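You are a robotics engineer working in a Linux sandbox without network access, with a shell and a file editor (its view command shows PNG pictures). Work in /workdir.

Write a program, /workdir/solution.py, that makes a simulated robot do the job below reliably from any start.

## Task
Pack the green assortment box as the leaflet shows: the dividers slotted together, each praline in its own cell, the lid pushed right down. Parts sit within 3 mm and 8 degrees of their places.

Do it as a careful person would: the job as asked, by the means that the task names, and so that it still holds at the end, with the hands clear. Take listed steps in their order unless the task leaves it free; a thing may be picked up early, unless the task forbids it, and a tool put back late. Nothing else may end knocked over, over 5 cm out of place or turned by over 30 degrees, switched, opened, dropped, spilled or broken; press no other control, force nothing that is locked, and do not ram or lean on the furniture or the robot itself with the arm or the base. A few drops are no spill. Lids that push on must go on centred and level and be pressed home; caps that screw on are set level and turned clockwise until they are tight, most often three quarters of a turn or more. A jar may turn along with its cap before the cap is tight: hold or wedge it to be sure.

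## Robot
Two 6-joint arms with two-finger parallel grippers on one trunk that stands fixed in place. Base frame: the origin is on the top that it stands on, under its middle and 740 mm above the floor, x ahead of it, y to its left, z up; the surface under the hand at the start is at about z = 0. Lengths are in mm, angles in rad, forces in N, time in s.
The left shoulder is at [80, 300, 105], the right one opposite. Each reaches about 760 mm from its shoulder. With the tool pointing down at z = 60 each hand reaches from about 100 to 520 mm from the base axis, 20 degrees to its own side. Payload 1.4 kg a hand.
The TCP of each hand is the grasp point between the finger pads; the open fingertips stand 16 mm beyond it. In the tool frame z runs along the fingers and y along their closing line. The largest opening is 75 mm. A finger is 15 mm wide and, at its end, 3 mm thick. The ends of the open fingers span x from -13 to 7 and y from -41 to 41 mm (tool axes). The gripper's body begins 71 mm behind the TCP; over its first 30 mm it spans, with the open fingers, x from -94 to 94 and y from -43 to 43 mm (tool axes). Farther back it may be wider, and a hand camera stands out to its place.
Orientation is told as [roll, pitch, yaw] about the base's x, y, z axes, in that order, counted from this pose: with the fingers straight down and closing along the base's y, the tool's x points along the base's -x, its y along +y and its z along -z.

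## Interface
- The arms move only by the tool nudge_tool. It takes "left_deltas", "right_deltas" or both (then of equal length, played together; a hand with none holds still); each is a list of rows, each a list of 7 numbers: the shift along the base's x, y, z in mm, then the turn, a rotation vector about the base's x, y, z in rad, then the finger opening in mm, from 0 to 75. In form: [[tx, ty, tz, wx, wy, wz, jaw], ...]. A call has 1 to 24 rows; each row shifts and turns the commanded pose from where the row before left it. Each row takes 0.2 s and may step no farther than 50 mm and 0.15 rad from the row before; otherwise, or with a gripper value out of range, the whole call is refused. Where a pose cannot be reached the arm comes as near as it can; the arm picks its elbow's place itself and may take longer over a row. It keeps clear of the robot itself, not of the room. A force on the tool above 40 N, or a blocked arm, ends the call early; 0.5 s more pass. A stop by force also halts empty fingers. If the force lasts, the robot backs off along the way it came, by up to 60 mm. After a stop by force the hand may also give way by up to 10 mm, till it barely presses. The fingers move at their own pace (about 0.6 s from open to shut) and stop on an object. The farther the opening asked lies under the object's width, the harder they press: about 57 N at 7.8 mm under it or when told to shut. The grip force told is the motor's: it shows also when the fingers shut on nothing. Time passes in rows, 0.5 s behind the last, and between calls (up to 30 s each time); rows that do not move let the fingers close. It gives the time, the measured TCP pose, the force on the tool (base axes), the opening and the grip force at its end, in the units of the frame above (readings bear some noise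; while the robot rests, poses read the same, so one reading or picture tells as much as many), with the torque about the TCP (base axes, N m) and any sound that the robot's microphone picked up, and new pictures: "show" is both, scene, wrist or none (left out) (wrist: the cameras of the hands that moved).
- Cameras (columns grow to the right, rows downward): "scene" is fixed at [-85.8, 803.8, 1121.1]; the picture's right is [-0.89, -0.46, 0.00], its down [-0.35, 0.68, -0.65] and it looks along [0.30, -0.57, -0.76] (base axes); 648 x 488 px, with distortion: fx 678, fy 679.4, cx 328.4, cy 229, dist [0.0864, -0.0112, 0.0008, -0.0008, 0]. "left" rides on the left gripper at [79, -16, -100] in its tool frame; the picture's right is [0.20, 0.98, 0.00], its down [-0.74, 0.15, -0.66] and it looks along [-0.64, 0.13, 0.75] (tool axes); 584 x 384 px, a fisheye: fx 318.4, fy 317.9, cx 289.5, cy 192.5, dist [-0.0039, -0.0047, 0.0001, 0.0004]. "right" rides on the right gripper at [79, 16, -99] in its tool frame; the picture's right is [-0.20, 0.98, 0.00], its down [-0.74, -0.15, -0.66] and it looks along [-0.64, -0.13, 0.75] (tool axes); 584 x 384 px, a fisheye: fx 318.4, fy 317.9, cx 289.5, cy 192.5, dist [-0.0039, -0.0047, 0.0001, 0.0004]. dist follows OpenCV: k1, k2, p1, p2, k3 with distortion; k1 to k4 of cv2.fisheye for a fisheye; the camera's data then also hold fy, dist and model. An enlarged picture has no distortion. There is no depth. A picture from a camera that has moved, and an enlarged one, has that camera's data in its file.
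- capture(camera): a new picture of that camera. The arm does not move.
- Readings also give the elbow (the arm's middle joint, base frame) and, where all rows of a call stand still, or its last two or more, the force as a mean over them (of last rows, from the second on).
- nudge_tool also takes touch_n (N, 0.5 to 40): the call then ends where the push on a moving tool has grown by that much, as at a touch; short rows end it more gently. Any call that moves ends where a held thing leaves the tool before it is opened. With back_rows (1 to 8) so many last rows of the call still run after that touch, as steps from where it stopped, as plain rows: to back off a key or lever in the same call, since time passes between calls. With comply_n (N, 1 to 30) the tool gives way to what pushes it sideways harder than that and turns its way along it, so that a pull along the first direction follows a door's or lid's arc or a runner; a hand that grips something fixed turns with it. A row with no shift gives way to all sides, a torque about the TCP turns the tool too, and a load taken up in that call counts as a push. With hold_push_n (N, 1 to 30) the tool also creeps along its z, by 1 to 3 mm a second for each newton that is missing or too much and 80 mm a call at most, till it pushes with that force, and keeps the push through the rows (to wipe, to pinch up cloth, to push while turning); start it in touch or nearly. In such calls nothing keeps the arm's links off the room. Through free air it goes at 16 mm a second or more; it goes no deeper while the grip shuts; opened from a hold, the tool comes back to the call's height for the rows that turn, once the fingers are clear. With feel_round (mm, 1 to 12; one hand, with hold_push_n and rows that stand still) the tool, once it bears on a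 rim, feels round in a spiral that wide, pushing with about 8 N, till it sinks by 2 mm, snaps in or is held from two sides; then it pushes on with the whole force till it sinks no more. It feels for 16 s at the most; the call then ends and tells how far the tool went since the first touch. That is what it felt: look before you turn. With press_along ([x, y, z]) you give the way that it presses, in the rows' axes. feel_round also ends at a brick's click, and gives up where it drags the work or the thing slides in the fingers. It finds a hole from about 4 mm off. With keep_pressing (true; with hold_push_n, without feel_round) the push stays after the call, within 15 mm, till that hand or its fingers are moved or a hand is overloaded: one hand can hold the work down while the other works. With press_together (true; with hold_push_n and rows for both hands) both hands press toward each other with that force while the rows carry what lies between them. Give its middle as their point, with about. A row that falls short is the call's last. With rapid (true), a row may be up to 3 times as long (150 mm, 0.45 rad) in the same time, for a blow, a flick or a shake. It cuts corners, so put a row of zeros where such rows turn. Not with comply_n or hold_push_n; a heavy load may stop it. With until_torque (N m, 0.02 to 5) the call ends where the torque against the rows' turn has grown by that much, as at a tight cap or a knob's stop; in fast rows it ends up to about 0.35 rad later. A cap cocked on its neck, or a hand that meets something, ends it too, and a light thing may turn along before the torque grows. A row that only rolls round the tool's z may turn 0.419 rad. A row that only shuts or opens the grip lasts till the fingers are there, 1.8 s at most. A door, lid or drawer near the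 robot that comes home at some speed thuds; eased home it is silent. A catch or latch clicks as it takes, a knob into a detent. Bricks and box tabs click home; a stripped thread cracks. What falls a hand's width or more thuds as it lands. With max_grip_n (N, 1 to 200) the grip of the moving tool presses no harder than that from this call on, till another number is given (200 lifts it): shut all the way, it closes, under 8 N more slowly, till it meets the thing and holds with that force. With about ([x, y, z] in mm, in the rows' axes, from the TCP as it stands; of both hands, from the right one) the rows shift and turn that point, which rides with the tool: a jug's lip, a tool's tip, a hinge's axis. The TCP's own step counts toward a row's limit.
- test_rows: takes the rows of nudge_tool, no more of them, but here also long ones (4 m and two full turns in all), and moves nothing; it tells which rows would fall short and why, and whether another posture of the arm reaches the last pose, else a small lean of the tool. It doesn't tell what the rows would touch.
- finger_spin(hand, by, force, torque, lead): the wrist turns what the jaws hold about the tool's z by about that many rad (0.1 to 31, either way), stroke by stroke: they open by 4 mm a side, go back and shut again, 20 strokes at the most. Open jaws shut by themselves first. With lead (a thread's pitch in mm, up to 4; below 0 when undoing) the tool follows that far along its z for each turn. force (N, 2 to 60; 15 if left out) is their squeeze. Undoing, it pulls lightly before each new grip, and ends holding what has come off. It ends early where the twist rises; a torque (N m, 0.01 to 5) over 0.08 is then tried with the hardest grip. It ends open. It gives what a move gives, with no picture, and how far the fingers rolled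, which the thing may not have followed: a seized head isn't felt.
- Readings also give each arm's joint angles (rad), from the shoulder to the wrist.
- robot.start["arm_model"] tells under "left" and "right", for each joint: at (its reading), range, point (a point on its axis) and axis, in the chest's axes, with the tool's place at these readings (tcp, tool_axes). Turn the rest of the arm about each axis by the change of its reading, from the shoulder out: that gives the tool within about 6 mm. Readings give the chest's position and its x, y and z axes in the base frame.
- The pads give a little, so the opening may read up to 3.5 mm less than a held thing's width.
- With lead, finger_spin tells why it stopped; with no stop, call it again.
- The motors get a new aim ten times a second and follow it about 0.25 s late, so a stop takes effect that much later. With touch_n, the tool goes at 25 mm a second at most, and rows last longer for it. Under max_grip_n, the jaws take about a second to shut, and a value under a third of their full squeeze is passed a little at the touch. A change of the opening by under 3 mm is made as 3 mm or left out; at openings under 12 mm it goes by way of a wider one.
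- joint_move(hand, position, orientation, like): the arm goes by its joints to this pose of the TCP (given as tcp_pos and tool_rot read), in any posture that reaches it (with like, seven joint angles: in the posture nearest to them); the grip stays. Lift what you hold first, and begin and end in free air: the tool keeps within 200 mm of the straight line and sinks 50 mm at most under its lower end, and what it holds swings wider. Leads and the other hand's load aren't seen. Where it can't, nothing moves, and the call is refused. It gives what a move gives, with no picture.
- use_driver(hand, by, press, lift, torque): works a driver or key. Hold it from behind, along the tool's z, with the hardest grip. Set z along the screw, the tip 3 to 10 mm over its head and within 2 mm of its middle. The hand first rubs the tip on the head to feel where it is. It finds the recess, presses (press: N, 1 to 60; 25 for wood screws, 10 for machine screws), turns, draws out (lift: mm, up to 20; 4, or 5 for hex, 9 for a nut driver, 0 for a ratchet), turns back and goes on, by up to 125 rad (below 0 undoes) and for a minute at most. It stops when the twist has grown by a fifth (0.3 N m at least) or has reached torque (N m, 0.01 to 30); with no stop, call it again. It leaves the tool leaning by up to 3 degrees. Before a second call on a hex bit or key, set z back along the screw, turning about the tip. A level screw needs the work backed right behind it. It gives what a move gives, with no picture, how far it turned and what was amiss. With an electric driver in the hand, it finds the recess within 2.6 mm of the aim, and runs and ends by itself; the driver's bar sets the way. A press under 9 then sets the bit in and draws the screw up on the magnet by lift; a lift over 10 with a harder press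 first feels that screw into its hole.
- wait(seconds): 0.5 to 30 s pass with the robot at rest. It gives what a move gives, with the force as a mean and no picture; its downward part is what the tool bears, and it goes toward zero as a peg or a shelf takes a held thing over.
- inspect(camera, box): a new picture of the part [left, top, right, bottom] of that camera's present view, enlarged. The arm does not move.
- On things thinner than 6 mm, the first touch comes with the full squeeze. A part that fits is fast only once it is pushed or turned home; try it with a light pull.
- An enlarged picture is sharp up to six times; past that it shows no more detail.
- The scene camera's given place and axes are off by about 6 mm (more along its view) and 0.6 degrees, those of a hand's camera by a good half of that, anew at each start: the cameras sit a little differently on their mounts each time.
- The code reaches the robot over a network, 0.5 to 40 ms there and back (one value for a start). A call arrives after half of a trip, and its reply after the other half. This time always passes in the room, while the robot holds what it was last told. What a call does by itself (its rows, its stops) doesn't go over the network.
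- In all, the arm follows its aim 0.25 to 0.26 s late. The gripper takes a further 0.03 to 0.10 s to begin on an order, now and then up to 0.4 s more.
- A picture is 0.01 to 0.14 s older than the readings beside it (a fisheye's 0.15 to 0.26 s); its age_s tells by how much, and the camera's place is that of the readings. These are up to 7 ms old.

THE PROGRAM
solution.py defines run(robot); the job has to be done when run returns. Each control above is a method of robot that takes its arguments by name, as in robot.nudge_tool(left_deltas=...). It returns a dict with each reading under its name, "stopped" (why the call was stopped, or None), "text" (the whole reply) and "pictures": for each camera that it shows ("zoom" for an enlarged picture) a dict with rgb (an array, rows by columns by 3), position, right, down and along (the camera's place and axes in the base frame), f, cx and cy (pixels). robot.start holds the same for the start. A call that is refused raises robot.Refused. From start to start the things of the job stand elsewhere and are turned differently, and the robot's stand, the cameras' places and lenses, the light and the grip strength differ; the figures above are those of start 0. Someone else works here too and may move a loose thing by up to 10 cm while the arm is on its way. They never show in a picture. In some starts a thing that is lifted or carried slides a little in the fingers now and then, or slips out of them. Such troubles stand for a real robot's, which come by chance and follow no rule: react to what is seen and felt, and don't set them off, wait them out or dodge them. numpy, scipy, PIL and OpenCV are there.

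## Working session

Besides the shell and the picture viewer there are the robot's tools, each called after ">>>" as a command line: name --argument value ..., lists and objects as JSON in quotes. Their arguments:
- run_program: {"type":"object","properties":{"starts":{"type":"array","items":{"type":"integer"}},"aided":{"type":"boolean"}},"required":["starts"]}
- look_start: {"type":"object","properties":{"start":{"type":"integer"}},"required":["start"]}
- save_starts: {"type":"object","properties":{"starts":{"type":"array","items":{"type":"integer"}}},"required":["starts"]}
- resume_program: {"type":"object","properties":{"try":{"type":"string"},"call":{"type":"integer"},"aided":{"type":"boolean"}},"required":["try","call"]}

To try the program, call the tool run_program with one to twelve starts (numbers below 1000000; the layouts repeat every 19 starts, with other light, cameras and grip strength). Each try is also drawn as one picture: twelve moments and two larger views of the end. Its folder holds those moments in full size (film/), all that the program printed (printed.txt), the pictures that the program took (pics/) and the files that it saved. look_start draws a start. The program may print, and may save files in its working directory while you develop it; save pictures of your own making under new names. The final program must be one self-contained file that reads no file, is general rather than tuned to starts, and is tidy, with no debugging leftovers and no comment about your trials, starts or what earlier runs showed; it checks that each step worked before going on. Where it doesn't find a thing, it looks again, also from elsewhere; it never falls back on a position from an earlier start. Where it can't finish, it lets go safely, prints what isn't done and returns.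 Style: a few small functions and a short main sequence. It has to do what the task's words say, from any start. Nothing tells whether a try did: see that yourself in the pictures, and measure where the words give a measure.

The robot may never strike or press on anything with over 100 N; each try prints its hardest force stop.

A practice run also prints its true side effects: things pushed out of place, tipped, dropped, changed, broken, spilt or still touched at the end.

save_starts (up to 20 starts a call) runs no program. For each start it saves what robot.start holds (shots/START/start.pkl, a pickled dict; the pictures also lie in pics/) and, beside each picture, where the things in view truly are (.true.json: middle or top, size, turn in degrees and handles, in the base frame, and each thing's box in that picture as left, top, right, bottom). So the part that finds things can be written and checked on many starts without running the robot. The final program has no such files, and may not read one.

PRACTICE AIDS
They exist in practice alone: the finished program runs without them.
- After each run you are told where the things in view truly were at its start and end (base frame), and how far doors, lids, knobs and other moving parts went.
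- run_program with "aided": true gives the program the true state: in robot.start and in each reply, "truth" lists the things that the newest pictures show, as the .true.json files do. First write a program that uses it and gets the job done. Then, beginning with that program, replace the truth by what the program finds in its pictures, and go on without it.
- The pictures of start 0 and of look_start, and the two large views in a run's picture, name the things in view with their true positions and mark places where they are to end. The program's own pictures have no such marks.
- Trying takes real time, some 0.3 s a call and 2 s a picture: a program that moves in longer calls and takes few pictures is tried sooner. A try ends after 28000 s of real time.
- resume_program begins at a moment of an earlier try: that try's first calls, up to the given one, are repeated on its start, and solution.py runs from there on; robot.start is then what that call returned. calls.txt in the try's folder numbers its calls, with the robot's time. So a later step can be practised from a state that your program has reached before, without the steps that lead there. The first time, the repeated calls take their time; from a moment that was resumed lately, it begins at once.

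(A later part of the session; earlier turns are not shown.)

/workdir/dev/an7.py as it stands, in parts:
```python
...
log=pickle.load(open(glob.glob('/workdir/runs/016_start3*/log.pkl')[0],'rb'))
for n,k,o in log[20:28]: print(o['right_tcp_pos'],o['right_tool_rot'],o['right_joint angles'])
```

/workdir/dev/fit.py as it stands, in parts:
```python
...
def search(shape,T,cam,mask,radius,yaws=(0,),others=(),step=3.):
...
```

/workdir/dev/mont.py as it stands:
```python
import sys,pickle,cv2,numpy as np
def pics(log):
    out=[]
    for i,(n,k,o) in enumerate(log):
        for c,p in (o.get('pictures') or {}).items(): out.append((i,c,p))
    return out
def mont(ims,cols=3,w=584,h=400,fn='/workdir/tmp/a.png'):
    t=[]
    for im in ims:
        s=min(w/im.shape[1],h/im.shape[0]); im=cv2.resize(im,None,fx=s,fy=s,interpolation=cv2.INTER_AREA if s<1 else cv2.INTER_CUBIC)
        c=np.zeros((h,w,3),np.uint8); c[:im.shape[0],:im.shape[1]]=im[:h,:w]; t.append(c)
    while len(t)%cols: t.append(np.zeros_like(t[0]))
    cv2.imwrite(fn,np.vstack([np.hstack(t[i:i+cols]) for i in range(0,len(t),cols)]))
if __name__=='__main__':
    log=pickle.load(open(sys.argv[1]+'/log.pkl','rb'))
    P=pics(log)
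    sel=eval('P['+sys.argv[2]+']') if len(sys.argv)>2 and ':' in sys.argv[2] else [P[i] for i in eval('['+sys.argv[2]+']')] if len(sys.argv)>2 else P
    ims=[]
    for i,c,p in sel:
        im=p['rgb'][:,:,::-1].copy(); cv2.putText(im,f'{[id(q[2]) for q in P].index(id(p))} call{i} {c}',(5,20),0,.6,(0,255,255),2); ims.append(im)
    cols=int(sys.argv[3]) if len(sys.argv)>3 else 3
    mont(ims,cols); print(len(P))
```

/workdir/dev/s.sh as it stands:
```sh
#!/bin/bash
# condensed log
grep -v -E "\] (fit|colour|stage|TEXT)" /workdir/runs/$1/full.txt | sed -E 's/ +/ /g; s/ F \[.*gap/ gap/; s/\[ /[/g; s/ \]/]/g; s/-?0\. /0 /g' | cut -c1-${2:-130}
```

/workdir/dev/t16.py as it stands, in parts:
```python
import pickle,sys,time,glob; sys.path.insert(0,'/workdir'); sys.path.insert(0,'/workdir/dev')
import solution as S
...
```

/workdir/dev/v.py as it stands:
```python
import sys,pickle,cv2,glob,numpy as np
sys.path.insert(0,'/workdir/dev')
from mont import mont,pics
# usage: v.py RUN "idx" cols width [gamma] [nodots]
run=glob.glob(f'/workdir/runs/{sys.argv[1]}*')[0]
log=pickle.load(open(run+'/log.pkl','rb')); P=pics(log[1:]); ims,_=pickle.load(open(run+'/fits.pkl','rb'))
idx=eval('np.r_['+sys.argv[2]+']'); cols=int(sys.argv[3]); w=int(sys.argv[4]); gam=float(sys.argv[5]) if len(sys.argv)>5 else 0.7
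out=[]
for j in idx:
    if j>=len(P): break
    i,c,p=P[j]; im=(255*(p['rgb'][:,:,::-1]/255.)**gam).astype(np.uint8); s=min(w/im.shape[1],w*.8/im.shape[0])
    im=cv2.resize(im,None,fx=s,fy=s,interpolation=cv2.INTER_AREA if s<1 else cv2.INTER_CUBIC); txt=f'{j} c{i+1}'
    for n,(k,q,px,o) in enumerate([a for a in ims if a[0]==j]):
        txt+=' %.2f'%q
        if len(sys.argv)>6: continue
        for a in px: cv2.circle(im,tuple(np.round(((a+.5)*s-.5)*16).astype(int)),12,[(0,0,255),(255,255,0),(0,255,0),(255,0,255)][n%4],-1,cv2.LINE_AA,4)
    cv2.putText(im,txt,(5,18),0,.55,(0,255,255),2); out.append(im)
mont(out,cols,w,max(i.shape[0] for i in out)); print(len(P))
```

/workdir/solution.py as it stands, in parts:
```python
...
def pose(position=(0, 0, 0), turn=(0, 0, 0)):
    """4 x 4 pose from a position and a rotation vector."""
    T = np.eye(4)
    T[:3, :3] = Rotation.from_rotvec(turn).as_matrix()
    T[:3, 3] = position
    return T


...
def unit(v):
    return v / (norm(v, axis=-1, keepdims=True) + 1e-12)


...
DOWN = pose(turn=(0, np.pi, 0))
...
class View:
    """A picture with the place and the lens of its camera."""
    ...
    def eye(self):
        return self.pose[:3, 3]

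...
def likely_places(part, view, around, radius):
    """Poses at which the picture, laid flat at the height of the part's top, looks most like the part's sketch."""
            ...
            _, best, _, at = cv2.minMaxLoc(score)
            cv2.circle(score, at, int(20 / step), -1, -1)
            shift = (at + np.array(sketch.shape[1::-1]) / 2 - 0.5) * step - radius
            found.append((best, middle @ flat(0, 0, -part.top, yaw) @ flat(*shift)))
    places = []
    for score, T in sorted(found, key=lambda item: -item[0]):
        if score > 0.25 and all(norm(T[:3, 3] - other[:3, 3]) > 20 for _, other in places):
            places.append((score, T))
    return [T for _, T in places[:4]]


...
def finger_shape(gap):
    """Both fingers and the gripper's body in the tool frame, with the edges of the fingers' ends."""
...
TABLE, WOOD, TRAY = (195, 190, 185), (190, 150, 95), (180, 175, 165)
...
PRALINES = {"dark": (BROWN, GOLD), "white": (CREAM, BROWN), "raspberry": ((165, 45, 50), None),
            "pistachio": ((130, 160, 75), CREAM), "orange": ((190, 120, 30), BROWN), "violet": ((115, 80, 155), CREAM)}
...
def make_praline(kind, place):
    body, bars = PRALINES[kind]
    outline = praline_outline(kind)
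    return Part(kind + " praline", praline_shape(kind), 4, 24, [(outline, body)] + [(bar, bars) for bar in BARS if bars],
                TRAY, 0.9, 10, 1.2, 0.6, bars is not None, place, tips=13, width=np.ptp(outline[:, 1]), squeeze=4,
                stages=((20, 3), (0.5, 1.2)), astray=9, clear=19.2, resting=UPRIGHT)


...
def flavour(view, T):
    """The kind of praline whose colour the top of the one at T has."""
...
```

View /workdir/tmp/a.png

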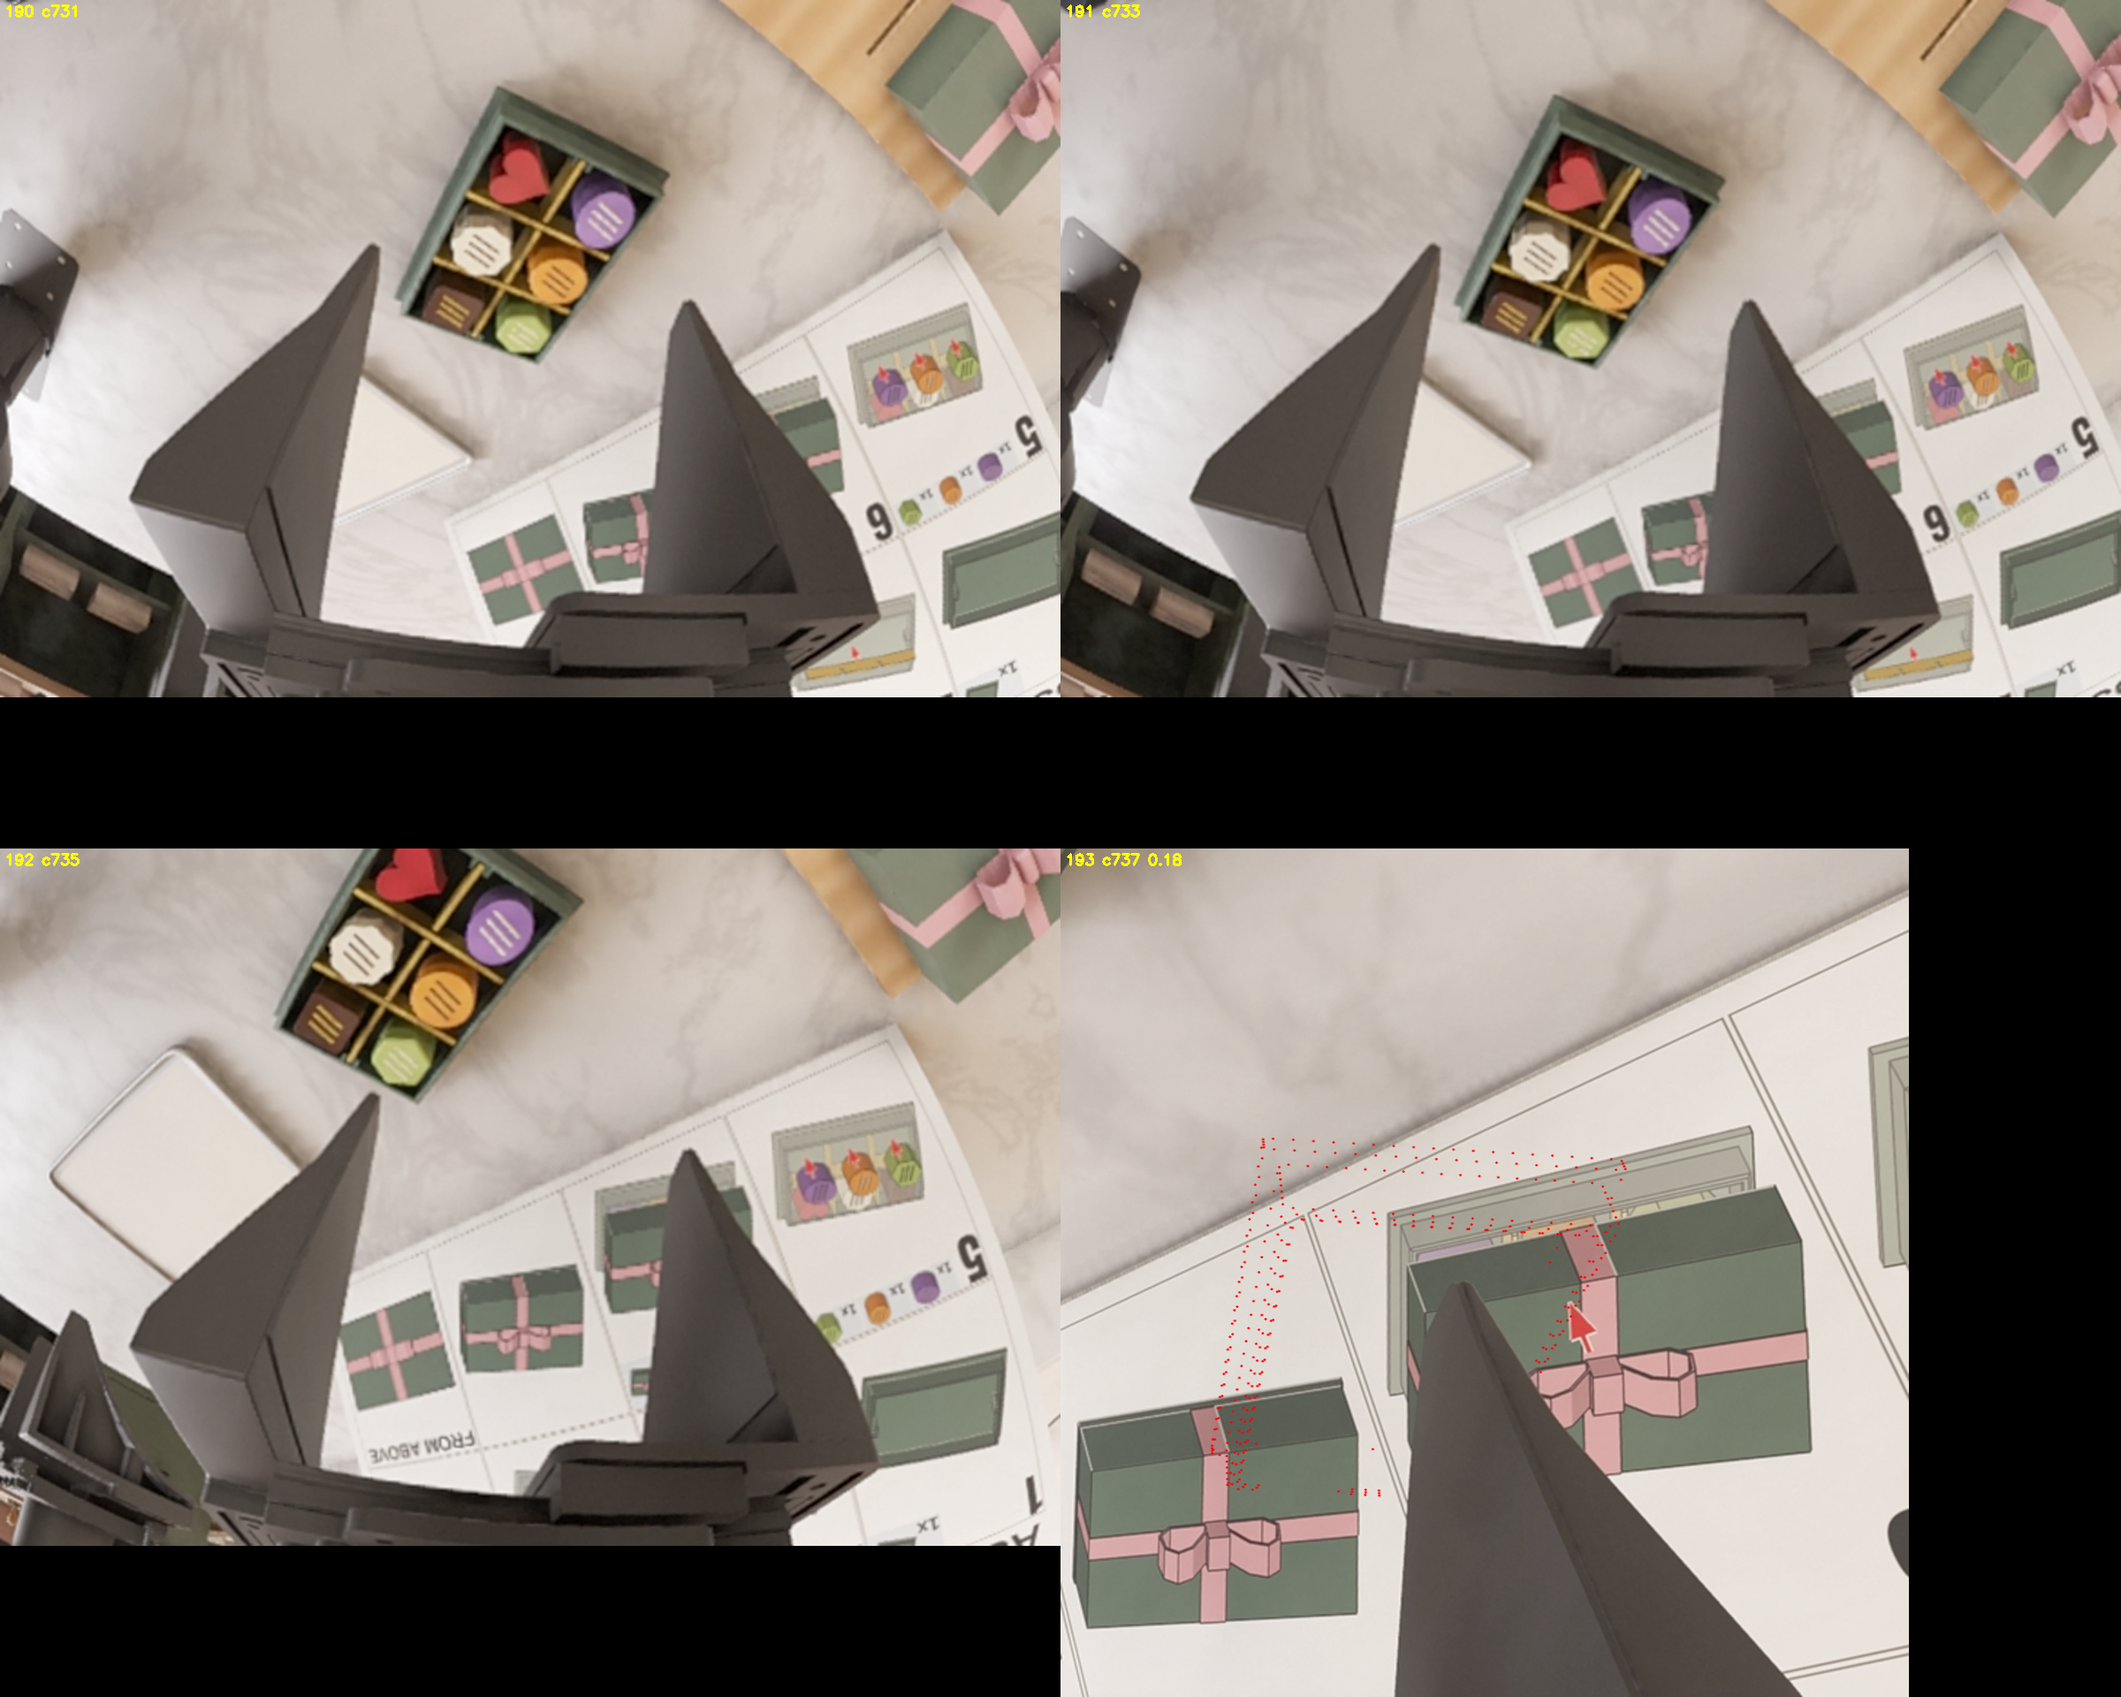

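```bash
cd /workdir; sed -n '/STEP lid/,$p' runs/022_start9/full.txt | sed -E 's/ +/ /g' | cut -c1-260 | head -20; tail -4 runs/022_start9/calls.txt | cut -c1-300; echo; sed -n '1,/STEP short/p' runs/022_start7/full.txt | sed -E 's/ +/ /g; s/ F \[.*gap/ gap/' | cut -c1-150 | grep -v -E "fit 692" | head -50
```

```text
[626] STEP lid
[634] TEXT left hand out of reach, approached as far as the arm can: row 7 (row 7: the arm would meet the robot's body; short by 26.0 mm and 0.087 rad)
[634] STOPPED None ["left hand out of reach, approached as far as the arm can: row 7 (row 7: the arm would meet the robot's body; short by 26.0 mm and 0.087 rad)"] [ 54.3 10.2 127.6] gap 74.8
Stopped, since it found no way there; nothing moved. Not done: lid.
633 734.0 s capture
634 736.0 s nudge_tool
635 740.1 s nudge_tool
636 741.3 s nudge_tool

[2] fit 400 [0] q 0.95 (0.92 0.98) tries 2 d [-1. 2.5 1.6 0.3 0.1 0.2] at [401. 293. 114.]
[4] fit 400 [1] q 0.97 (0.97 0.97) tries 2 d [-0.3 -1.5 -3.1 -0. 0.2 0. ] at [ 400. -294. 126.]
[4] STEP long divider
[27] gripped box gap 2.6 F 15.7 held err [ 0.1 0.1 -0.2 0.2 0.1 -0.1]
[45] fit 248 [10] q 0.76 (0.72 0.79) tries 2 d [-1.1 -1.5 -0.8 -0.9 0.5 1.2] at [297. 347. 4.]
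[47] fit 248 [11] q 0.68 (0.65 0.70) tries 2 d [ 3.6 6.3 -5.8 7.5 -0.6 0.5] at [290. 349. -2.]
[66] fit 248 [12] q 0.56 (0.61 0.52) tries 2 d [ 2. 0.9 3. -1.6 -1.2 -0.1] at [290. 351. 1.]
[93] RETRY the fingers don't get round the long divider [305.3 352. 58.5]
[103] fit 248 [14] q 0.78 (0.73 0.82) tries 2 d [-1. -0.8 -0.9 -0.6 0.4 0.8] at [298. 346. 4.]
[105] fit 248 [15] q 0.67 (0.64 0.70) tries 3 d [ 0.2 6.4 -3.8 7.6 -0.1 0.9] at [291. 345. 0.]
[124] fit 248 [16] q 0.62 (0.64 0.59) tries 2 d [ 3.5 1.4 1.9 -1.2 -1.2 -0.4] at [290. 348. 2.]
[151] RETRY the fingers don't get round the long divider [303.6 350.2 58.2]
[161] fit 248 [18] q 0.77 (0.74 0.80) tries 2 d [ 0. -0.8 -0.7 -1.1 0.5 0.6] at [298. 344. 4.]
[163] fit 248 [19] q 0.71 (0.68 0.74) tries 4 d [ 0.7 6.1 -5.4 7.3 0.4 0.9] at [292. 344. -1.]
[182] fit 248 [20] q 0.52 (0.56 0.47) tries 10 d [ 3.4 1. 3.4 -1.2 -1.7 -0.3] at [291. 347. 2.]
[182] RETRY the long divider no longer lies as it did [304.4 345.5 58.1]
[192] fit 248 [22] q 0.79 (0.76 0.83) tries 2 d [-0.8 -0.5 -0.5 -1.7 0.3 0.9] at [298. 346. 5.]
[194] fit 248 [23] q 0.69 (0.66 0.72) tries 4 d [-1.2 5.5 -3.6 8.2 -0.5 0.8] at [293. 344. 1.]
[213] fit 248 [24] q 0.55 (0.59 0.52) tries 2 d [ 3.1 0.8 1.3 -1.6 -0.8 -0.7] at [292. 347. 2.]
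[240] RETRY the fingers don't get round the long divider [308.6 350.3 58.2]
[250] fit 248 [26] q 0.79 (0.75 0.84) tries 2 d [-0.1 -1.3 -0.7 -0.2 0.4 0.7] at [298. 343. 4.]
[252] fit 248 [27] q 0.71 (0.65 0.76) tries 8 d [ 4.2 2.5 0.9 -1.8 -1. 0.7] at [295. 347. 5.]
[262] fit 248 [28] q 0.66 (0.64 0.68) tries 2 d [-1. 1.5 0.4 -0.2 -0. -0.4] at [294. 346. 5.]
[271] gripped long divider gap 1.7 F 20.3 held err [-0.3 0. -0.2 0. 0.1 -0.2]
[277] fit 248 [29, 30] q 0.72 (0.74 0.70) tries 2 d [-0.2 0.1 -1.2 0. -0.5 0.3] at [ 3. -2. 43.]
[277] in box [-3. 1.8 39.1 -0.7 0.6 1.6] held [ 0.5 0.1 25.9 -0.1 -0.4 -0.1] gap 1.3
[277] stage 0 4.53 20.21
[288] fit 248 [31, 32] q 0.70 (0.66 0.74) tries 2 d [-0.1 -0. 0.3 -0.2 0.5 -0. ] at [-1. -1. 24.]
[288] in box [ 1.4 1.1 19.7 -0.1 0.5 -0.4] held [ 0.6 0. 25.6 0.1 0. -0. ] gap 1.3
[288] stage 0 2.02 0.66
[298] fit 248 [33, 34] q 0.70 (0.66 0.73) tries 2 d [ 0. -0. 0.1 0. -0.2 0. ] at [ 1. 1. 21.]
[298] in box [-1.4 -0.9 17.2 -0.6 0.2 0.1] held [ 0.6 0. 25.6 0.1 -0.1 -0. ] gap 1.3
[298] stage 0 1.68 -2.12
[309] fit 248 [35, 36] q 0.67 (0.62 0.73) tries 2 d [ 0.1 0. -0.1 0. -0. 0. ] at [ 1. 0. 23.]
[309] in box [-0.8 -0.3 19.3 -0.1 -0. 0.1] held [ 0.5 0.1 25.6 0.1 -0.1 -0. ] gap 1.3
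[309] stage 0 0.91 -0.2
[316] fit 248 [37, 38] q 0.68 (0.63 0.73) tries 2 d [ 0. 0. -0.1 0. 0. 0. ] at [ 0. 0. 24.]
[316] in box [-0.2 -0.2 19.5 0.1 0.1 -0. ] held [ 0.5 0.1 25.7 0. -0.1 -0. ] gap 1.3
[316] stage 0 0.25 0.08
[323] fit 248 [39, 40] q 0.69 (0.65 0.73) tries 2 d [-0.1 -0. 0.1 -0. 0.1 -0. ] at [ 0. 0. 19.]
[323] in box [-0.3 -0.1 15.1 -0.1 0.2 -0. ] held [ 0.6 0. 25.6 0. -0. -0. ] gap 1.3
[323] stage 1 0.27 1.32
[329] fit 248 [41, 42] q 0.59 (0.56 0.62) tries 2 d [ 0.1 -0. -0. -0.1 -0.3 0. ] at [-0. -0. 11.]
[329] in box [ 0.4 0.4 7.1 -0. -0.2 0. ] held [ 0.5 0. 25.6 0.2 -0.3 -0. ] gap 1.3
[329] stage 2 0.61 1.25
[335] fit 248 [43, 44] q 0.56 (0.54 0.58) tries 10 d [ 0.9 0.2 -1.2 0.4 -0.5 -0.4] at [-1. 0. 4.]
[335] in box [ 0.6 -0. 0.1 0.4 -0.5 -0.3] held [-0.5 0.2 26.8 -0.3 -0.9 0.4] gap 1.3
[335] stage 3 0.67 -0.36
[342] fit 248 [45, 46] q 0.60 (0.59 0.62) tries 2 d [-0.6 -0.3 -0.1 -0.1 0. -0. ] at [1. 0. 4.]
[342] FINAL long divider [-0.6 -0.3 -0.1 -0.1 0. -0. ] held [-0.5 0.2 26.8 -0.3 -0.9 0.4] gap 74.9
```

```bash
cd /workdir; python3 dev/v.py 022_start7 "10,11,12,27" 2 700; sed -n '1,/STEP short/p' runs/022_start2/full.txt | sed -E 's/ +/ /g; s/ F \[.*gap/ gap/' | cut -c1-150 | head -32
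```

```text
237
[2] fit 400 [0] q 0.90 (0.84 0.97) tries 2 d [ 2.3 0.1 -7.2 -0.2 -0.2 0. ] at [398. 293. 122.]
[4] fit 400 [1] q 0.86 (0.85 0.88) tries 2 d [-4.4 0.8 1.9 -0. 0.1 -0.3] at [ 404. -293. 121.]
[4] STEP long divider
[10] fit 692 [3] q 0.53 (0.44 0.63) tries 10 d [-0.9 0.7 4.9 2.6 -0.4 1.8] at [ 238. -122. 5.]
[10] fit 692 [3] q 0.53 (0.44 0.63) tries 10 d [19.1 3.2 4.9 2.6 -0.4 1.8] at [ 238. -122. 5.]
[10] fit 692 [3] q 0.53 (0.44 0.63) tries 10 d [-20.9 3.2 4.9 2.6 -0.4 1.8] at [ 238. -122. 5.]
[10] fit 692 [3] q 0.09 (0.09 0.10) tries 10 d [-0.2 2.8 -3.8 2.7 -1.1 1.6] at [ 264. -103. -4.]
[12] fit 692 [4] q 0.68 (0.51 0.85) tries 2 d [ 0.1 -0.2 4.2 3.5 -0.5 2.2] at [ 241. -120. 4.]
[16] fit 692 [5] q 0.77 (0.62 0.92) tries 3 d [-5.8 2.4 -6.5 -1.5 -0.8 -1. ] at [ 241. -126. -2.]
[21] fit 692 [6] q 0.30 (0.20 0.39) tries 10 d [-2.4 -1.5 3.9 1.9 -0.8 -1. ] at [ 243. -128. 2.]
[21] RETRY the box no longer lies as it did [268.9 270.6 138.4]
[34] fit 692 [8] q 0.64 (0.49 0.78) tries 2 d [ 1.6 -0.5 1.8 2.8 0. -0.1] at [ 322. -116. 2.]
[38] fit 692 [9] q 0.79 (0.66 0.91) tries 2 d [-1.9 -4.6 -4.2 -1.5 -1.6 -0.3] at [ 326. -116. -3.]
[43] fit 692 [10] q 0.80 (0.67 0.93) tries 2 d [-0.9 -0.4 0.1 0. 0.2 -0.2] at [ 327. -117. -3.]
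[52] gripped box gap 2.6 F 14.8 held err [ 0.4 -0. 0.2 -0.1 -0. 0.1]
[63] fit 692 [12] q 0.71 (0.49 0.94) tries 2 d [ 0.1 -1.4 2.6 3.3 -0.6 1.1] at [202. -39. 3.]
[66] fit 692 [13] q 0.81 (0.66 0.95) tries 2 d [-1.5 2.1 4.3 -3.9 -1.1 -1.7] at [201. -41. 7.]
[70] fit 248 [15] q 0.68 (0.70 0.66) tries 2 d [-0.1 -0.1 -1.3 3.4 1.3 -2.8] at [254. 175. 4.]
[72] fit 248 [16] q 0.74 (0.68 0.80) tries 2 d [ 3.3 -0. -0.2 0.3 -0.3 0.1] at [254. 178. 3.]
[79] fit 248 [17] q 0.73 (0.67 0.78) tries 2 d [ 0.9 -1.8 -0.5 -0.7 0.5 0. ] at [256. 179. 3.]
[92] RETRY the fingers hold nothing [258.4 177.6 29.2]
[102] fit 248 [19] q 0.66 (0.68 0.64) tries 2 d [-0.6 -1.2 -1.3 3. 1. -2.2] at [256. 175. 4.]
[104] fit 248 [20] q 0.73 (0.65 0.80) tries 8 d [ 2.2 0.2 -0.4 0.1 0.4 -0.5] at [255. 177. 3.]
[108] fit 248 [21] q 0.73 (0.67 0.79) tries 2 d [ 1.1 -1.9 -0.4 -0.5 0.3 0.2] at [257. 178. 3.]
[114] gripped long divider gap 1.5 F 24.1 held err [ 0. -0. -1. -0.1 -0.1 -0.1]
[118] fit 692 [22] q 0.76 (0.57 0.95) tries 2 d [-1.2 1.7 1. 0.2 0. -0. ] at [-1. 2. 1.]
[119] fit 692 [23] q 0.77 (0.61 0.93) tries 2 d [ 1.4 1.1 -2. 0.1 0.2 0.4] at [ 1. 1. -2.]
[119] fit 248 [22, 23] q 0.71 (0.66 0.77) tries 2 d [ 0.6 -0.1 -0.5 -0. 0.4 0.1] at [ 6. 0. 52.]
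[119] in box [ 5.5 0.1 47.6 -0.1 0.7 -0.5] held [ 0.6 0.1 26.1 -0.1 -0.3 0. ] gap 1.1
[119] stage 0 5.55 28.76
[130] fit 692 [24] q 0.80 (0.64 0.95) tries 2 d [-0. -1.2 0.6 -0. -0.1 -0. ] at [-0. -1. 1.]
[131] fit 692 [25] q 0.79 (0.68 0.90) tries 2 d [ 0. 0.1 -0. -0.1 0. -0.1] at [ 0. 0. -0.]
```

View /workdir/tmp/a.png

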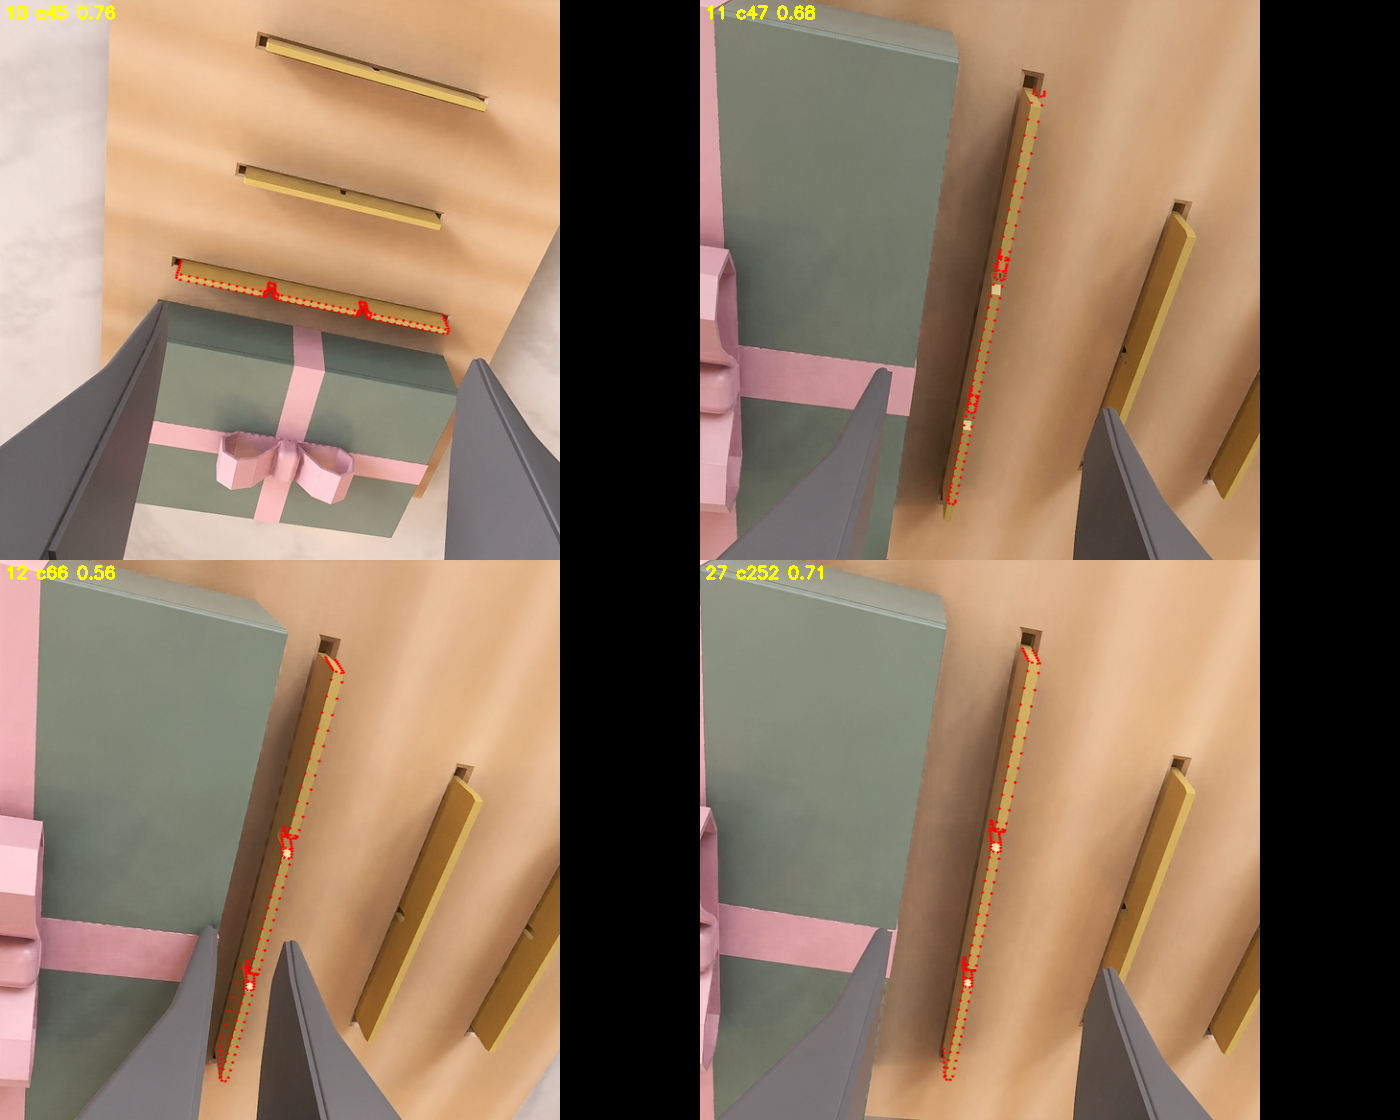

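```bash
cd /workdir; python3 - <<'E'
import pickle
L=pickle.load(open('/workdir/runs/022_start2/log.pkl','rb'))
for j in range(89,95): o=L[j][2]; print(j,L[j][0],o['time'],o['left_finger_gap'],o['left_grasp_force'],o['left_tcp_pos'])
import glob
for r in sorted(glob.glob('runs/022*')):
    L=pickle.load(open(r+'/log.pkl','rb'))
    g=[(o['left_finger_gap']) for n,k,o in L if 'left_finger_gap' in o and o['left_finger_gap']<5 and o['left_grasp_force']>5]
    print(r,min(g),max(g),end='; ')
print()
for r,j0 in (('022_start2',603),('022_start7',754),('022_start7',830)):
    L=pickle.load(open(f'runs/{r}/log.pkl','rb'))
    for j in range(j0-4,j0+2): o=L[j][2]; print(r,j,L[j][0],o['time'],o['right_finger_gap'],o['right_grasp_force'],o['right_tcp_pos'],o.get('sound'))
E
grep -h TEXT runs/022*/full.txt | cut -c1-120 | sed -E 's/^\[[0-9]+\]//' | sort | uniq -c; dev/s.sh 022_start2 | sed -n '/603/,+3p';  grep -A12 "^\[603\] RETRY" runs/022_start2/full.txt | cut -c1-130
```

```text
89 nudge_tool 136.1 12.9 0.0 [257.3, 178.8, 27.8]
90 nudge_tool 137.1 12.9 0.0 [256.1, 179.9, 26.9]
91 nudge_tool 138.0 12.9 0.0 [258.8, 177.4, 29.0]
92 nudge_tool 139.8 0.7 51.9 [258.4, 177.6, 29.2]
93 nudge_tool 141.5 10.7 0.0 [258.5, 177.6, 29.2]
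94 nudge_tool 143.1 10.7 0.1 [260.7, 176.6, 36.7]
runs/022_start0 1.3 1.7; runs/022_start2 0.7 1.5; runs/022_start3 1.5 1.5; runs/022_start4 1.2 1.6; runs/022_start5 1.4 2.6; runs/022_start7 1.3 2.6; runs/022_start8 1.5 1.5; runs/022_start9 1.5 1.5; 
022_start2 599 nudge_tool 683.8 24.1 4.7 [224.6, -394.3, 31.8] None
022_start2 600 nudge_tool 685.3 24.1 5.2 [224.5, -394.8, 39.3] None
022_start2 601 nudge_tool 686.9 24.1 5.5 [225.8, -395.7, 72.0] None
022_start2 602 nudge_tool 689.0 0.0 9.8 [240.1, -371.1, 111.5] None
022_start2 603 joint_move 689.7 0.0 10.1 [240.1, -371.3, 111.5] None
022_start2 604 nudge_tool 691.5 10.0 0.1 [240.3, -371.1, 111.6] None
022_start7 750 nudge_tool 888.4 36.3 0.0 [262.4, -192.8, 30.4] None
022_start7 751 nudge_tool 890.1 23.8 4.9 [262.6, -192.7, 30.5] None
022_start7 752 nudge_tool 891.7 23.8 4.7 [262.5, -192.7, 37.8] None
022_start7 753 nudge_tool 893.3 14.2 0.1 [263.6, -192.1, 69.5] None
022_start7 754 joint_move 894.0 0.0 6.9 [263.8, -192.0, 69.4] None
022_start7 755 nudge_tool 895.8 9.9 0.0 [264.0, -192.2, 69.6] None
022_start7 826 nudge_tool 977.0 36.0 0.1 [335.5, -78.3, 33.5] None
022_start7 827 nudge_tool 978.7 24.1 4.7 [335.3, -77.8, 33.5] None
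022_start7 828 nudge_tool 980.3 24.1 4.8 [334.6, -77.9, 38.9] None
022_start7 829 nudge_tool 982.3 14.5 0.0 [335.3, -77.6, 68.4] None
022_start7 830 joint_move 983.0 0.0 0.0 [335.6, -77.5, 68.1] None
022_start7 831 nudge_tool 984.8 9.9 0.1 [335.9, -77.7, 68.4] None
      1  TEXT left hand out of reach, approached as far as the arm can: row 6 (row 6: the arm would meet the robot's body; 
      1  TEXT left hand out of reach, approached as far as the arm can: row 7 (row 7: the arm would meet the robot's body; 
      3  TEXT stopped in row 5 (right hand): the held thing left the tool; the commanded pose is now the measured one
[603] RETRY the fingers hold nothing [240.1 -371.3 111.5]
[641] gripped pistachio praline gap 24.1 F 6.2 held err [-0.6 -0.1 0.2 -0.2 0.3 -0.]
[647] in box [2.6 -3.1 40.7 -0.7 -3.1 -0.5] held [0 0 27.2 0 1.9 -0.6] gap 24.1
[655] in box [0.4 -0.6 19.8 -0.5 0 -0.3] held [0 0.2 27.2 -0.3 2. -0.5] gap 24.1
[603] RETRY the fingers hold nothing [ 240.1 -371.3  111.5]
[613] fit 246 [131] q 0.60 (0.75 0.46) tries 2 d [-0.3 -0.7 -1.8  0.1 -0.1  3.8] at [ 287. -271.    2.]
[613] colour [ 0.01 -0.29 -1.01] [('orange', 0.42), ('pistachio', 0.46)]
[613] fit 246 [131] q 0.29 (0.39 0.18) tries 10 d [-4.1  1.8  6.3 -0.8 -3.3  8.2] at [ 276. -237.   10.]
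[613] fit 246 [131] q 0.24 (0.37 0.12) tries 10 d [ 0.7 -3.3 -1.3 -2.2  0.5  6.6] at [ 312. -302.    3.]
[613] fit 246 [131] q 0.60 (0.75 0.45) tries 2 d [-4.2 -1.9 -1.8  0.2 -0.1  3.8] at [ 287. -271.    2.]
[613] colour [ 0.01 -0.29 -1.01] [('orange', 0.42), ('pistachio', 0.46)]
[615] fit 246 [132] q 0.32 (0.43 0.21) tries 10 d [-1.  -7.8  1.5  2.2 -2.5  6.3] at [ 189. -415.    6.]
[615] fit 246 [132] q 0.33 (0.48 0.18) tries 10 d [ 2.6  4.2 -4.  -0.5 -0.6  8.1] at [ 176. -375.    0.]
[615] fit 246 [132] q 0.30 (0.40 0.20) tries 10 d [ 0.9  1.7  3.7  0.2 -1.2 -0.7] at [ 220. -413.    8.]
[615] fit 246 [132] q 0.33 (0.44 0.22) tries 10 d [-3.2 -5.8 -0.1  2.2 -2.   6.3] at [ 190. -416.    4.]
[617] fit 246 [133] q 0.27 (0.39 0.15) tries 10 d [ 1.9  2.6  0.6 -0.2 -2.7 -1. ] at [ 264. -416.    5.]
[617] fit 246 [133] q 0.23 (0.34 0.12) tries 10 d [ 1.3  4.9  0.6 -0.1  3.2  6.1] at [ 318. -407.    5.]
```

```bash
cd /workdir; grep -A32 "^\[603\] RETRY" runs/022_start2/full.txt | tail -20 | cut -c1-130; python3 dev/v.py 022_start2 "129,130,131,134,135,136" 3 500
```

```text
[617] fit 246 [133] q 0.26 (0.39 0.12) tries 10 d [ 1.   1.4 -0.4 -0.2 -2.  -1.4] at [ 287. -416.    4.]
[617] fit 246 [133] q 0.27 (0.25 0.28) tries 10 d [-3.5 -7.   1.   0.7 -2.5 -1.7] at [ 310. -408.    5.]
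[621] fit 246 [135] q 0.61 (0.76 0.45) tries 2 d [-0.4 -0.2 -1.3  1.2 -0.2 -5.9] at [ 286. -271.    3.]
[621] colour [ 0.01 -0.28 -0.98] [('pistachio', 0.44), ('orange', 0.44)]
[621] fit 246 [135] q 0.25 (0.33 0.18) tries 10 d [-1.1 -1.6 -2.8 -1.3  4.1  5.2] at [ 280. -235.    1.]
[621] fit 246 [135] q 0.27 (0.39 0.15) tries 10 d [-0.9  4.3  2.2  2.5  0.5 -0.2] at [ 309. -295.    6.]
[621] fit 246 [135] q 0.61 (0.75 0.46) tries 8 d [-2.1 -2.9 -1.4  1.1 -0.2  3.9] at [ 286. -271.    3.]
[621] colour [ 0.01 -0.28 -0.98] [('pistachio', 0.44), ('orange', 0.44)]
[623] fit 246 [136] q 0.29 (0.39 0.18) tries 10 d [-2.5  1.4 -7.1  1.8  3.7  1.9] at [400. -62.  -3.]
[623] fit 246 [136] q 0.28 (0.40 0.15) tries 10 d [-3.  -7.   2.4  0.5 -2.6  1. ] at [ 409. -134.    6.]
[623] fit 246 [136] q 0.45 (0.46 0.45) tries 10 d [-3.4  2.  -4.4 -0.1 -0.1 -2.2] at [ 444. -106.   -0.]
[623] fit 246 [136] q 0.40 (0.45 0.35) tries 10 d [ 5.8  0.4  3.3  2.3 -3.6 -0. ] at [423. -89.   7.]
[625] fit 246 [137] q 0.75 (0.72 0.79) tries 5 d [-0.3 -2.3 -5.1  0.3 -2.8 -2.8] at [ 238. -407.   -1.]
[625] colour [-0.18 -0.09 -0.51] [('pistachio', 0.17), ('white', 0.37)]
[627] fit 246 [138] q 0.73 (0.81 0.65) tries 2 d [2.  0.1 3.  0.7 0.1 6.2] at [ 235. -410.    2.]
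[627] colour [-0.27 -0.14 -0.65] [('pistachio', 0.1), ('white', 0.45)]
[632] fit 246 [139] q 0.82 (0.83 0.81) tries 2 d [ 0.3  0.   0.4 -0.9  1.   1.2] at [ 235. -410.    2.]
[632] colour [-0.4  -0.26 -0.74] [('pistachio', 0.13), ('white', 0.46)]
[641] gripped pistachio praline gap 24.1 F 6.2 held err [-0.6 -0.1  0.2 -0.2  0.3 -0. ]
[646] fit 692 [140] q 0.80 (0.68 0.92) tries 2 d [-0.4 -0.4  0.9 -0.1 -0.3  0.1] at [-0. -0.  1.]
208
```

View /workdir/tmp/a.png

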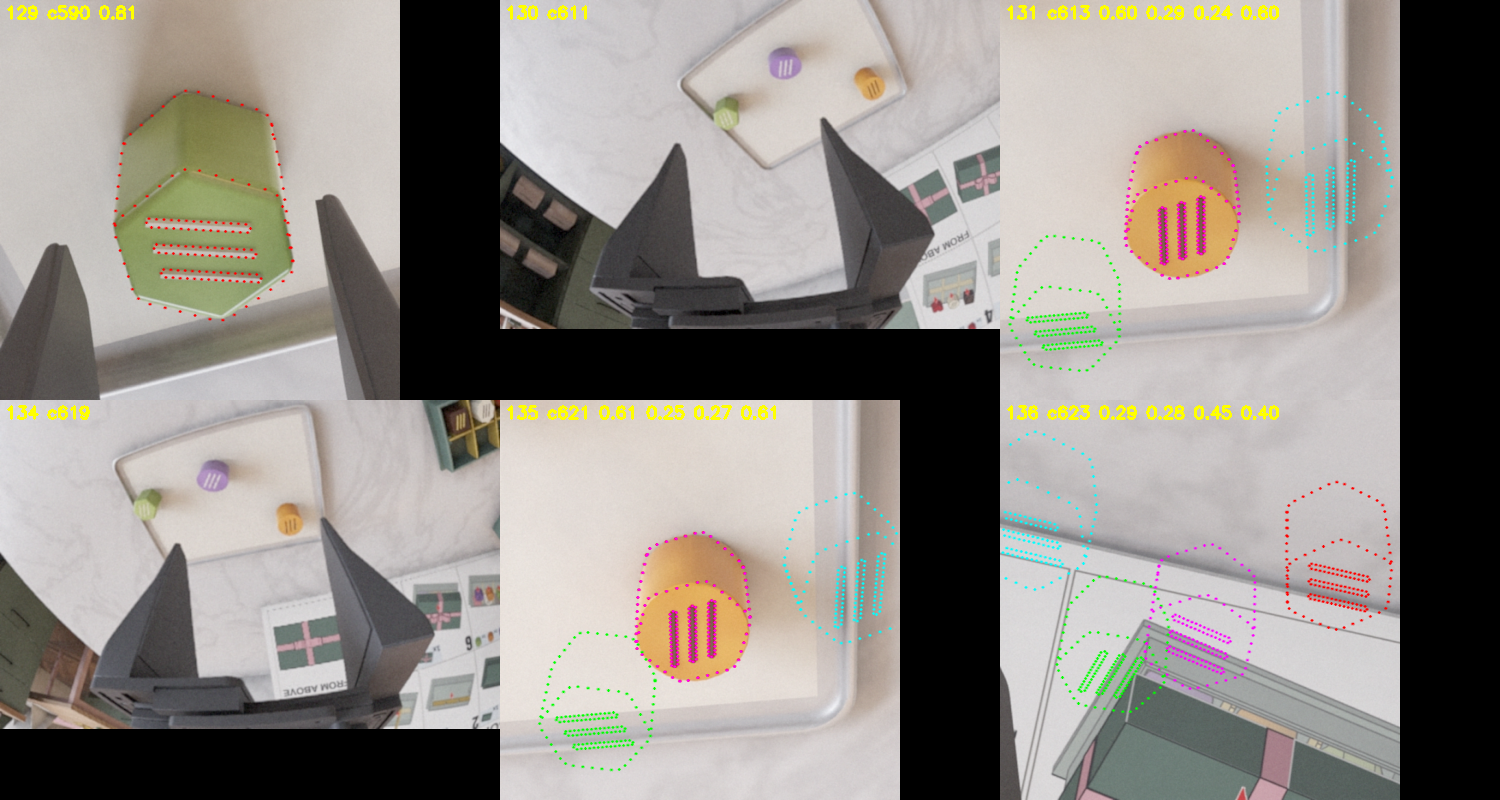

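```bash
cd /workdir; cat > dev/col.py <<'E'
import glob,re,numpy as np,collections
np.set_printoptions(precision=2,suppress=True,linewidth=170)
D=collections.defaultdict(list)
for f in sorted(glob.glob('runs/0[12]*/full.txt')):
    for l in open(f):
        m=re.search(r"colour \[(.*?)\] \[\('(\w+)', ([\d.]+)\), \('(\w+)', ([\d.]+)",l)
        if m:
            c=np.array(m[1].split(),float); k=m[2]
            if k=='pistachio' and c[0]-c[1]>0.2: k='orange'
            D[k].append(c)
for k,v in D.items():
    v=np.array(v); x=np.c_[v.mean(1),v[:,0]-v[:,1],v[:,1]-v[:,2]]
    print(k,len(v),'L,RG,GB  min',x.min(0),'med',np.median(x,0),'max',x.max(0))
import pickle; pickle.dump(dict(D),open('tmp/col.pkl','wb'))
E
python3 dev/col.py; cat dev/mont.py | head -20
```

```text
raspberry 55 L,RG,GB  min [-1.49  0.52 -0.36] med [-1.    1.35 -0.14] max [-0.41  1.68  0.1 ]
pistachio 75 L,RG,GB  min [-0.59 -0.18  0.39] med [-0.35 -0.11  0.53] max [-0.18 -0.06  0.64]
white 50 L,RG,GB  min [-0.35 -0.02 -0.04] med [ 0.05 -0.01  0.02] max [0.11 0.07 0.11]
dark 47 L,RG,GB  min [-2.    0.19  0.05] med [-1.5   0.36  0.14] max [-0.76  0.48  0.27]
orange 76 L,RG,GB  min [-0.85  0.28  0.58] med [-0.54  0.34  0.88] max [-0.35  0.46  1.21]
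violet 45 L,RG,GB  min [-0.61  0.21 -0.66] med [-0.38  0.29 -0.52] max [-0.27  0.34 -0.37]
import sys,pickle,cv2,numpy as np
def pics(log):
    out=[]
    for i,(n,k,o) in enumerate(log):
        for c,p in (o.get('pictures') or {}).items(): out.append((i,c,p))
    return out
def mont(ims,cols=3,w=584,h=400,fn='/workdir/tmp/a.png'):
    t=[]
    for im in ims:
        s=min(w/im.shape[1],h/im.shape[0]); im=cv2.resize(im,None,fx=s,fy=s,interpolation=cv2.INTER_AREA if s<1 else cv2.INTER_CUBIC)
        c=np.zeros((h,w,3),np.uint8); c[:im.shape[0],:im.shape[1]]=im[:h,:w]; t.append(c)
    while len(t)%cols: t.append(np.zeros_like(t[0]))
    cv2.imwrite(fn,np.vstack([np.hstack(t[i:i+cols]) for i in range(0,len(t),cols)]))
if __name__=='__main__':
    log=pickle.load(open(sys.argv[1]+'/log.pkl','rb'))
    P=pics(log)
    sel=eval('P['+sys.argv[2]+']') if len(sys.argv)>2 and ':' in sys.argv[2] else [P[i] for i in eval('['+sys.argv[2]+']')] if len(sys.argv)>2 else P
    ims=[]
    for i,c,p in sel:
        im=p['rgb'][:,:,::-1].copy(); cv2.putText(im,f'{[id(q[2]) for q in P].index(id(p))} call{i} {c}',(5,20),0,.6,(0,255,255),2); ims.append(im)
```

```bash
cd /workdir; python3 - <<'E'
import pickle,numpy as np
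from solution import *
D=pickle.load(open('tmp/col.pkl','rb'))
def hue(c): return unit(np.r_[c-0.75*c.mean(),0.15])
P={k:hue(np.log((np.array(b)+8)/np.add(TRAY,8))) for k,(b,_) in PRALINES.items()}
for k,v in D.items():
    a=np.array([[np.degrees(np.arccos(hue(c)@P[j])) for j in P] for c in v]); own=a[:,list(P).index(k)]; oth=np.delete(a,list(P).index(k),1).min(1)
    print(k,'own',np.sort(own)[[len(own)//2,-3,-2,-1]].round(),'margin',np.sort(oth-own)[:4].round(), v[np.argmin(oth-own)])
E
cat > dev/t17.py <<'E'
import pickle,sys; sys.path.insert(0,'/workdir'); sys.path.insert(0,'/workdir/dev')
import solution as S
from solution import *
from mont import pics
S.note=lambda *a:None
L=pickle.load(open('runs/022_start2/log.pkl','rb')); P=pics(L[1:])
import inspect
src=inspect.getsource(S.likely_places).replace('return [T for _, T in places[:4]]','return places[:8]'); exec(src,S.__dict__)
part=make_praline('pistachio',np.eye(4))
for i in (130,134):
    v=View(P[i][2]); o=L[P[i][0]+1][2]; tool=pose(o['right_tcp_pos'],Rotation.from_euler('xyz',o['right_tool_rot']).as_rotvec())@DOWN
    v.screens=[(finger_shape(75),tool,0.8)]
    for s,T in S.likely_places(part,v,[240,-370,4],200): print(i,round(s,2),T[:2,3].round(),flavour(v,T))
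E
python3 dev/t17.py
```

```text
raspberry own [ 4. 12. 13. 14.] margin [24. 25. 26. 27.] [-0.04 -0.56 -0.63]
pistachio own [ 9. 14. 14. 14.] margin [13. 13. 14. 14.] [-0.09 -0.03 -0.44]
white own [16. 54. 58. 72.] margin [-44.  -5.  -4.  12.] [-0.27 -0.34 -0.45]
dark own [ 6. 10. 11. 12.] margin [26. 27. 28. 28.] [-1.11 -1.59 -1.8 ]
orange own [4. 8. 8. 8.] margin [29. 29. 29. 29.] [ 0.01 -0.27 -0.86]
violet own [ 9. 13. 13. 14.] margin [53. 54. 56. 56.] [-0.31 -0.57 -0.15]Traceback (most recent call last):
  File "/workdir/dev/t17.py", line 11, in <module>
    v=View(P[i][2]); o=L[P[i][0]+1][2]; tool=pose(o['right_tcp_pos'],Rotation.from_euler('xyz',o['right_tool_rot']).as_rotvec())@DOWN
                                                  ~^^^^^^^^^^^^^^^^^
KeyError: 'right_tcp_pos'
```

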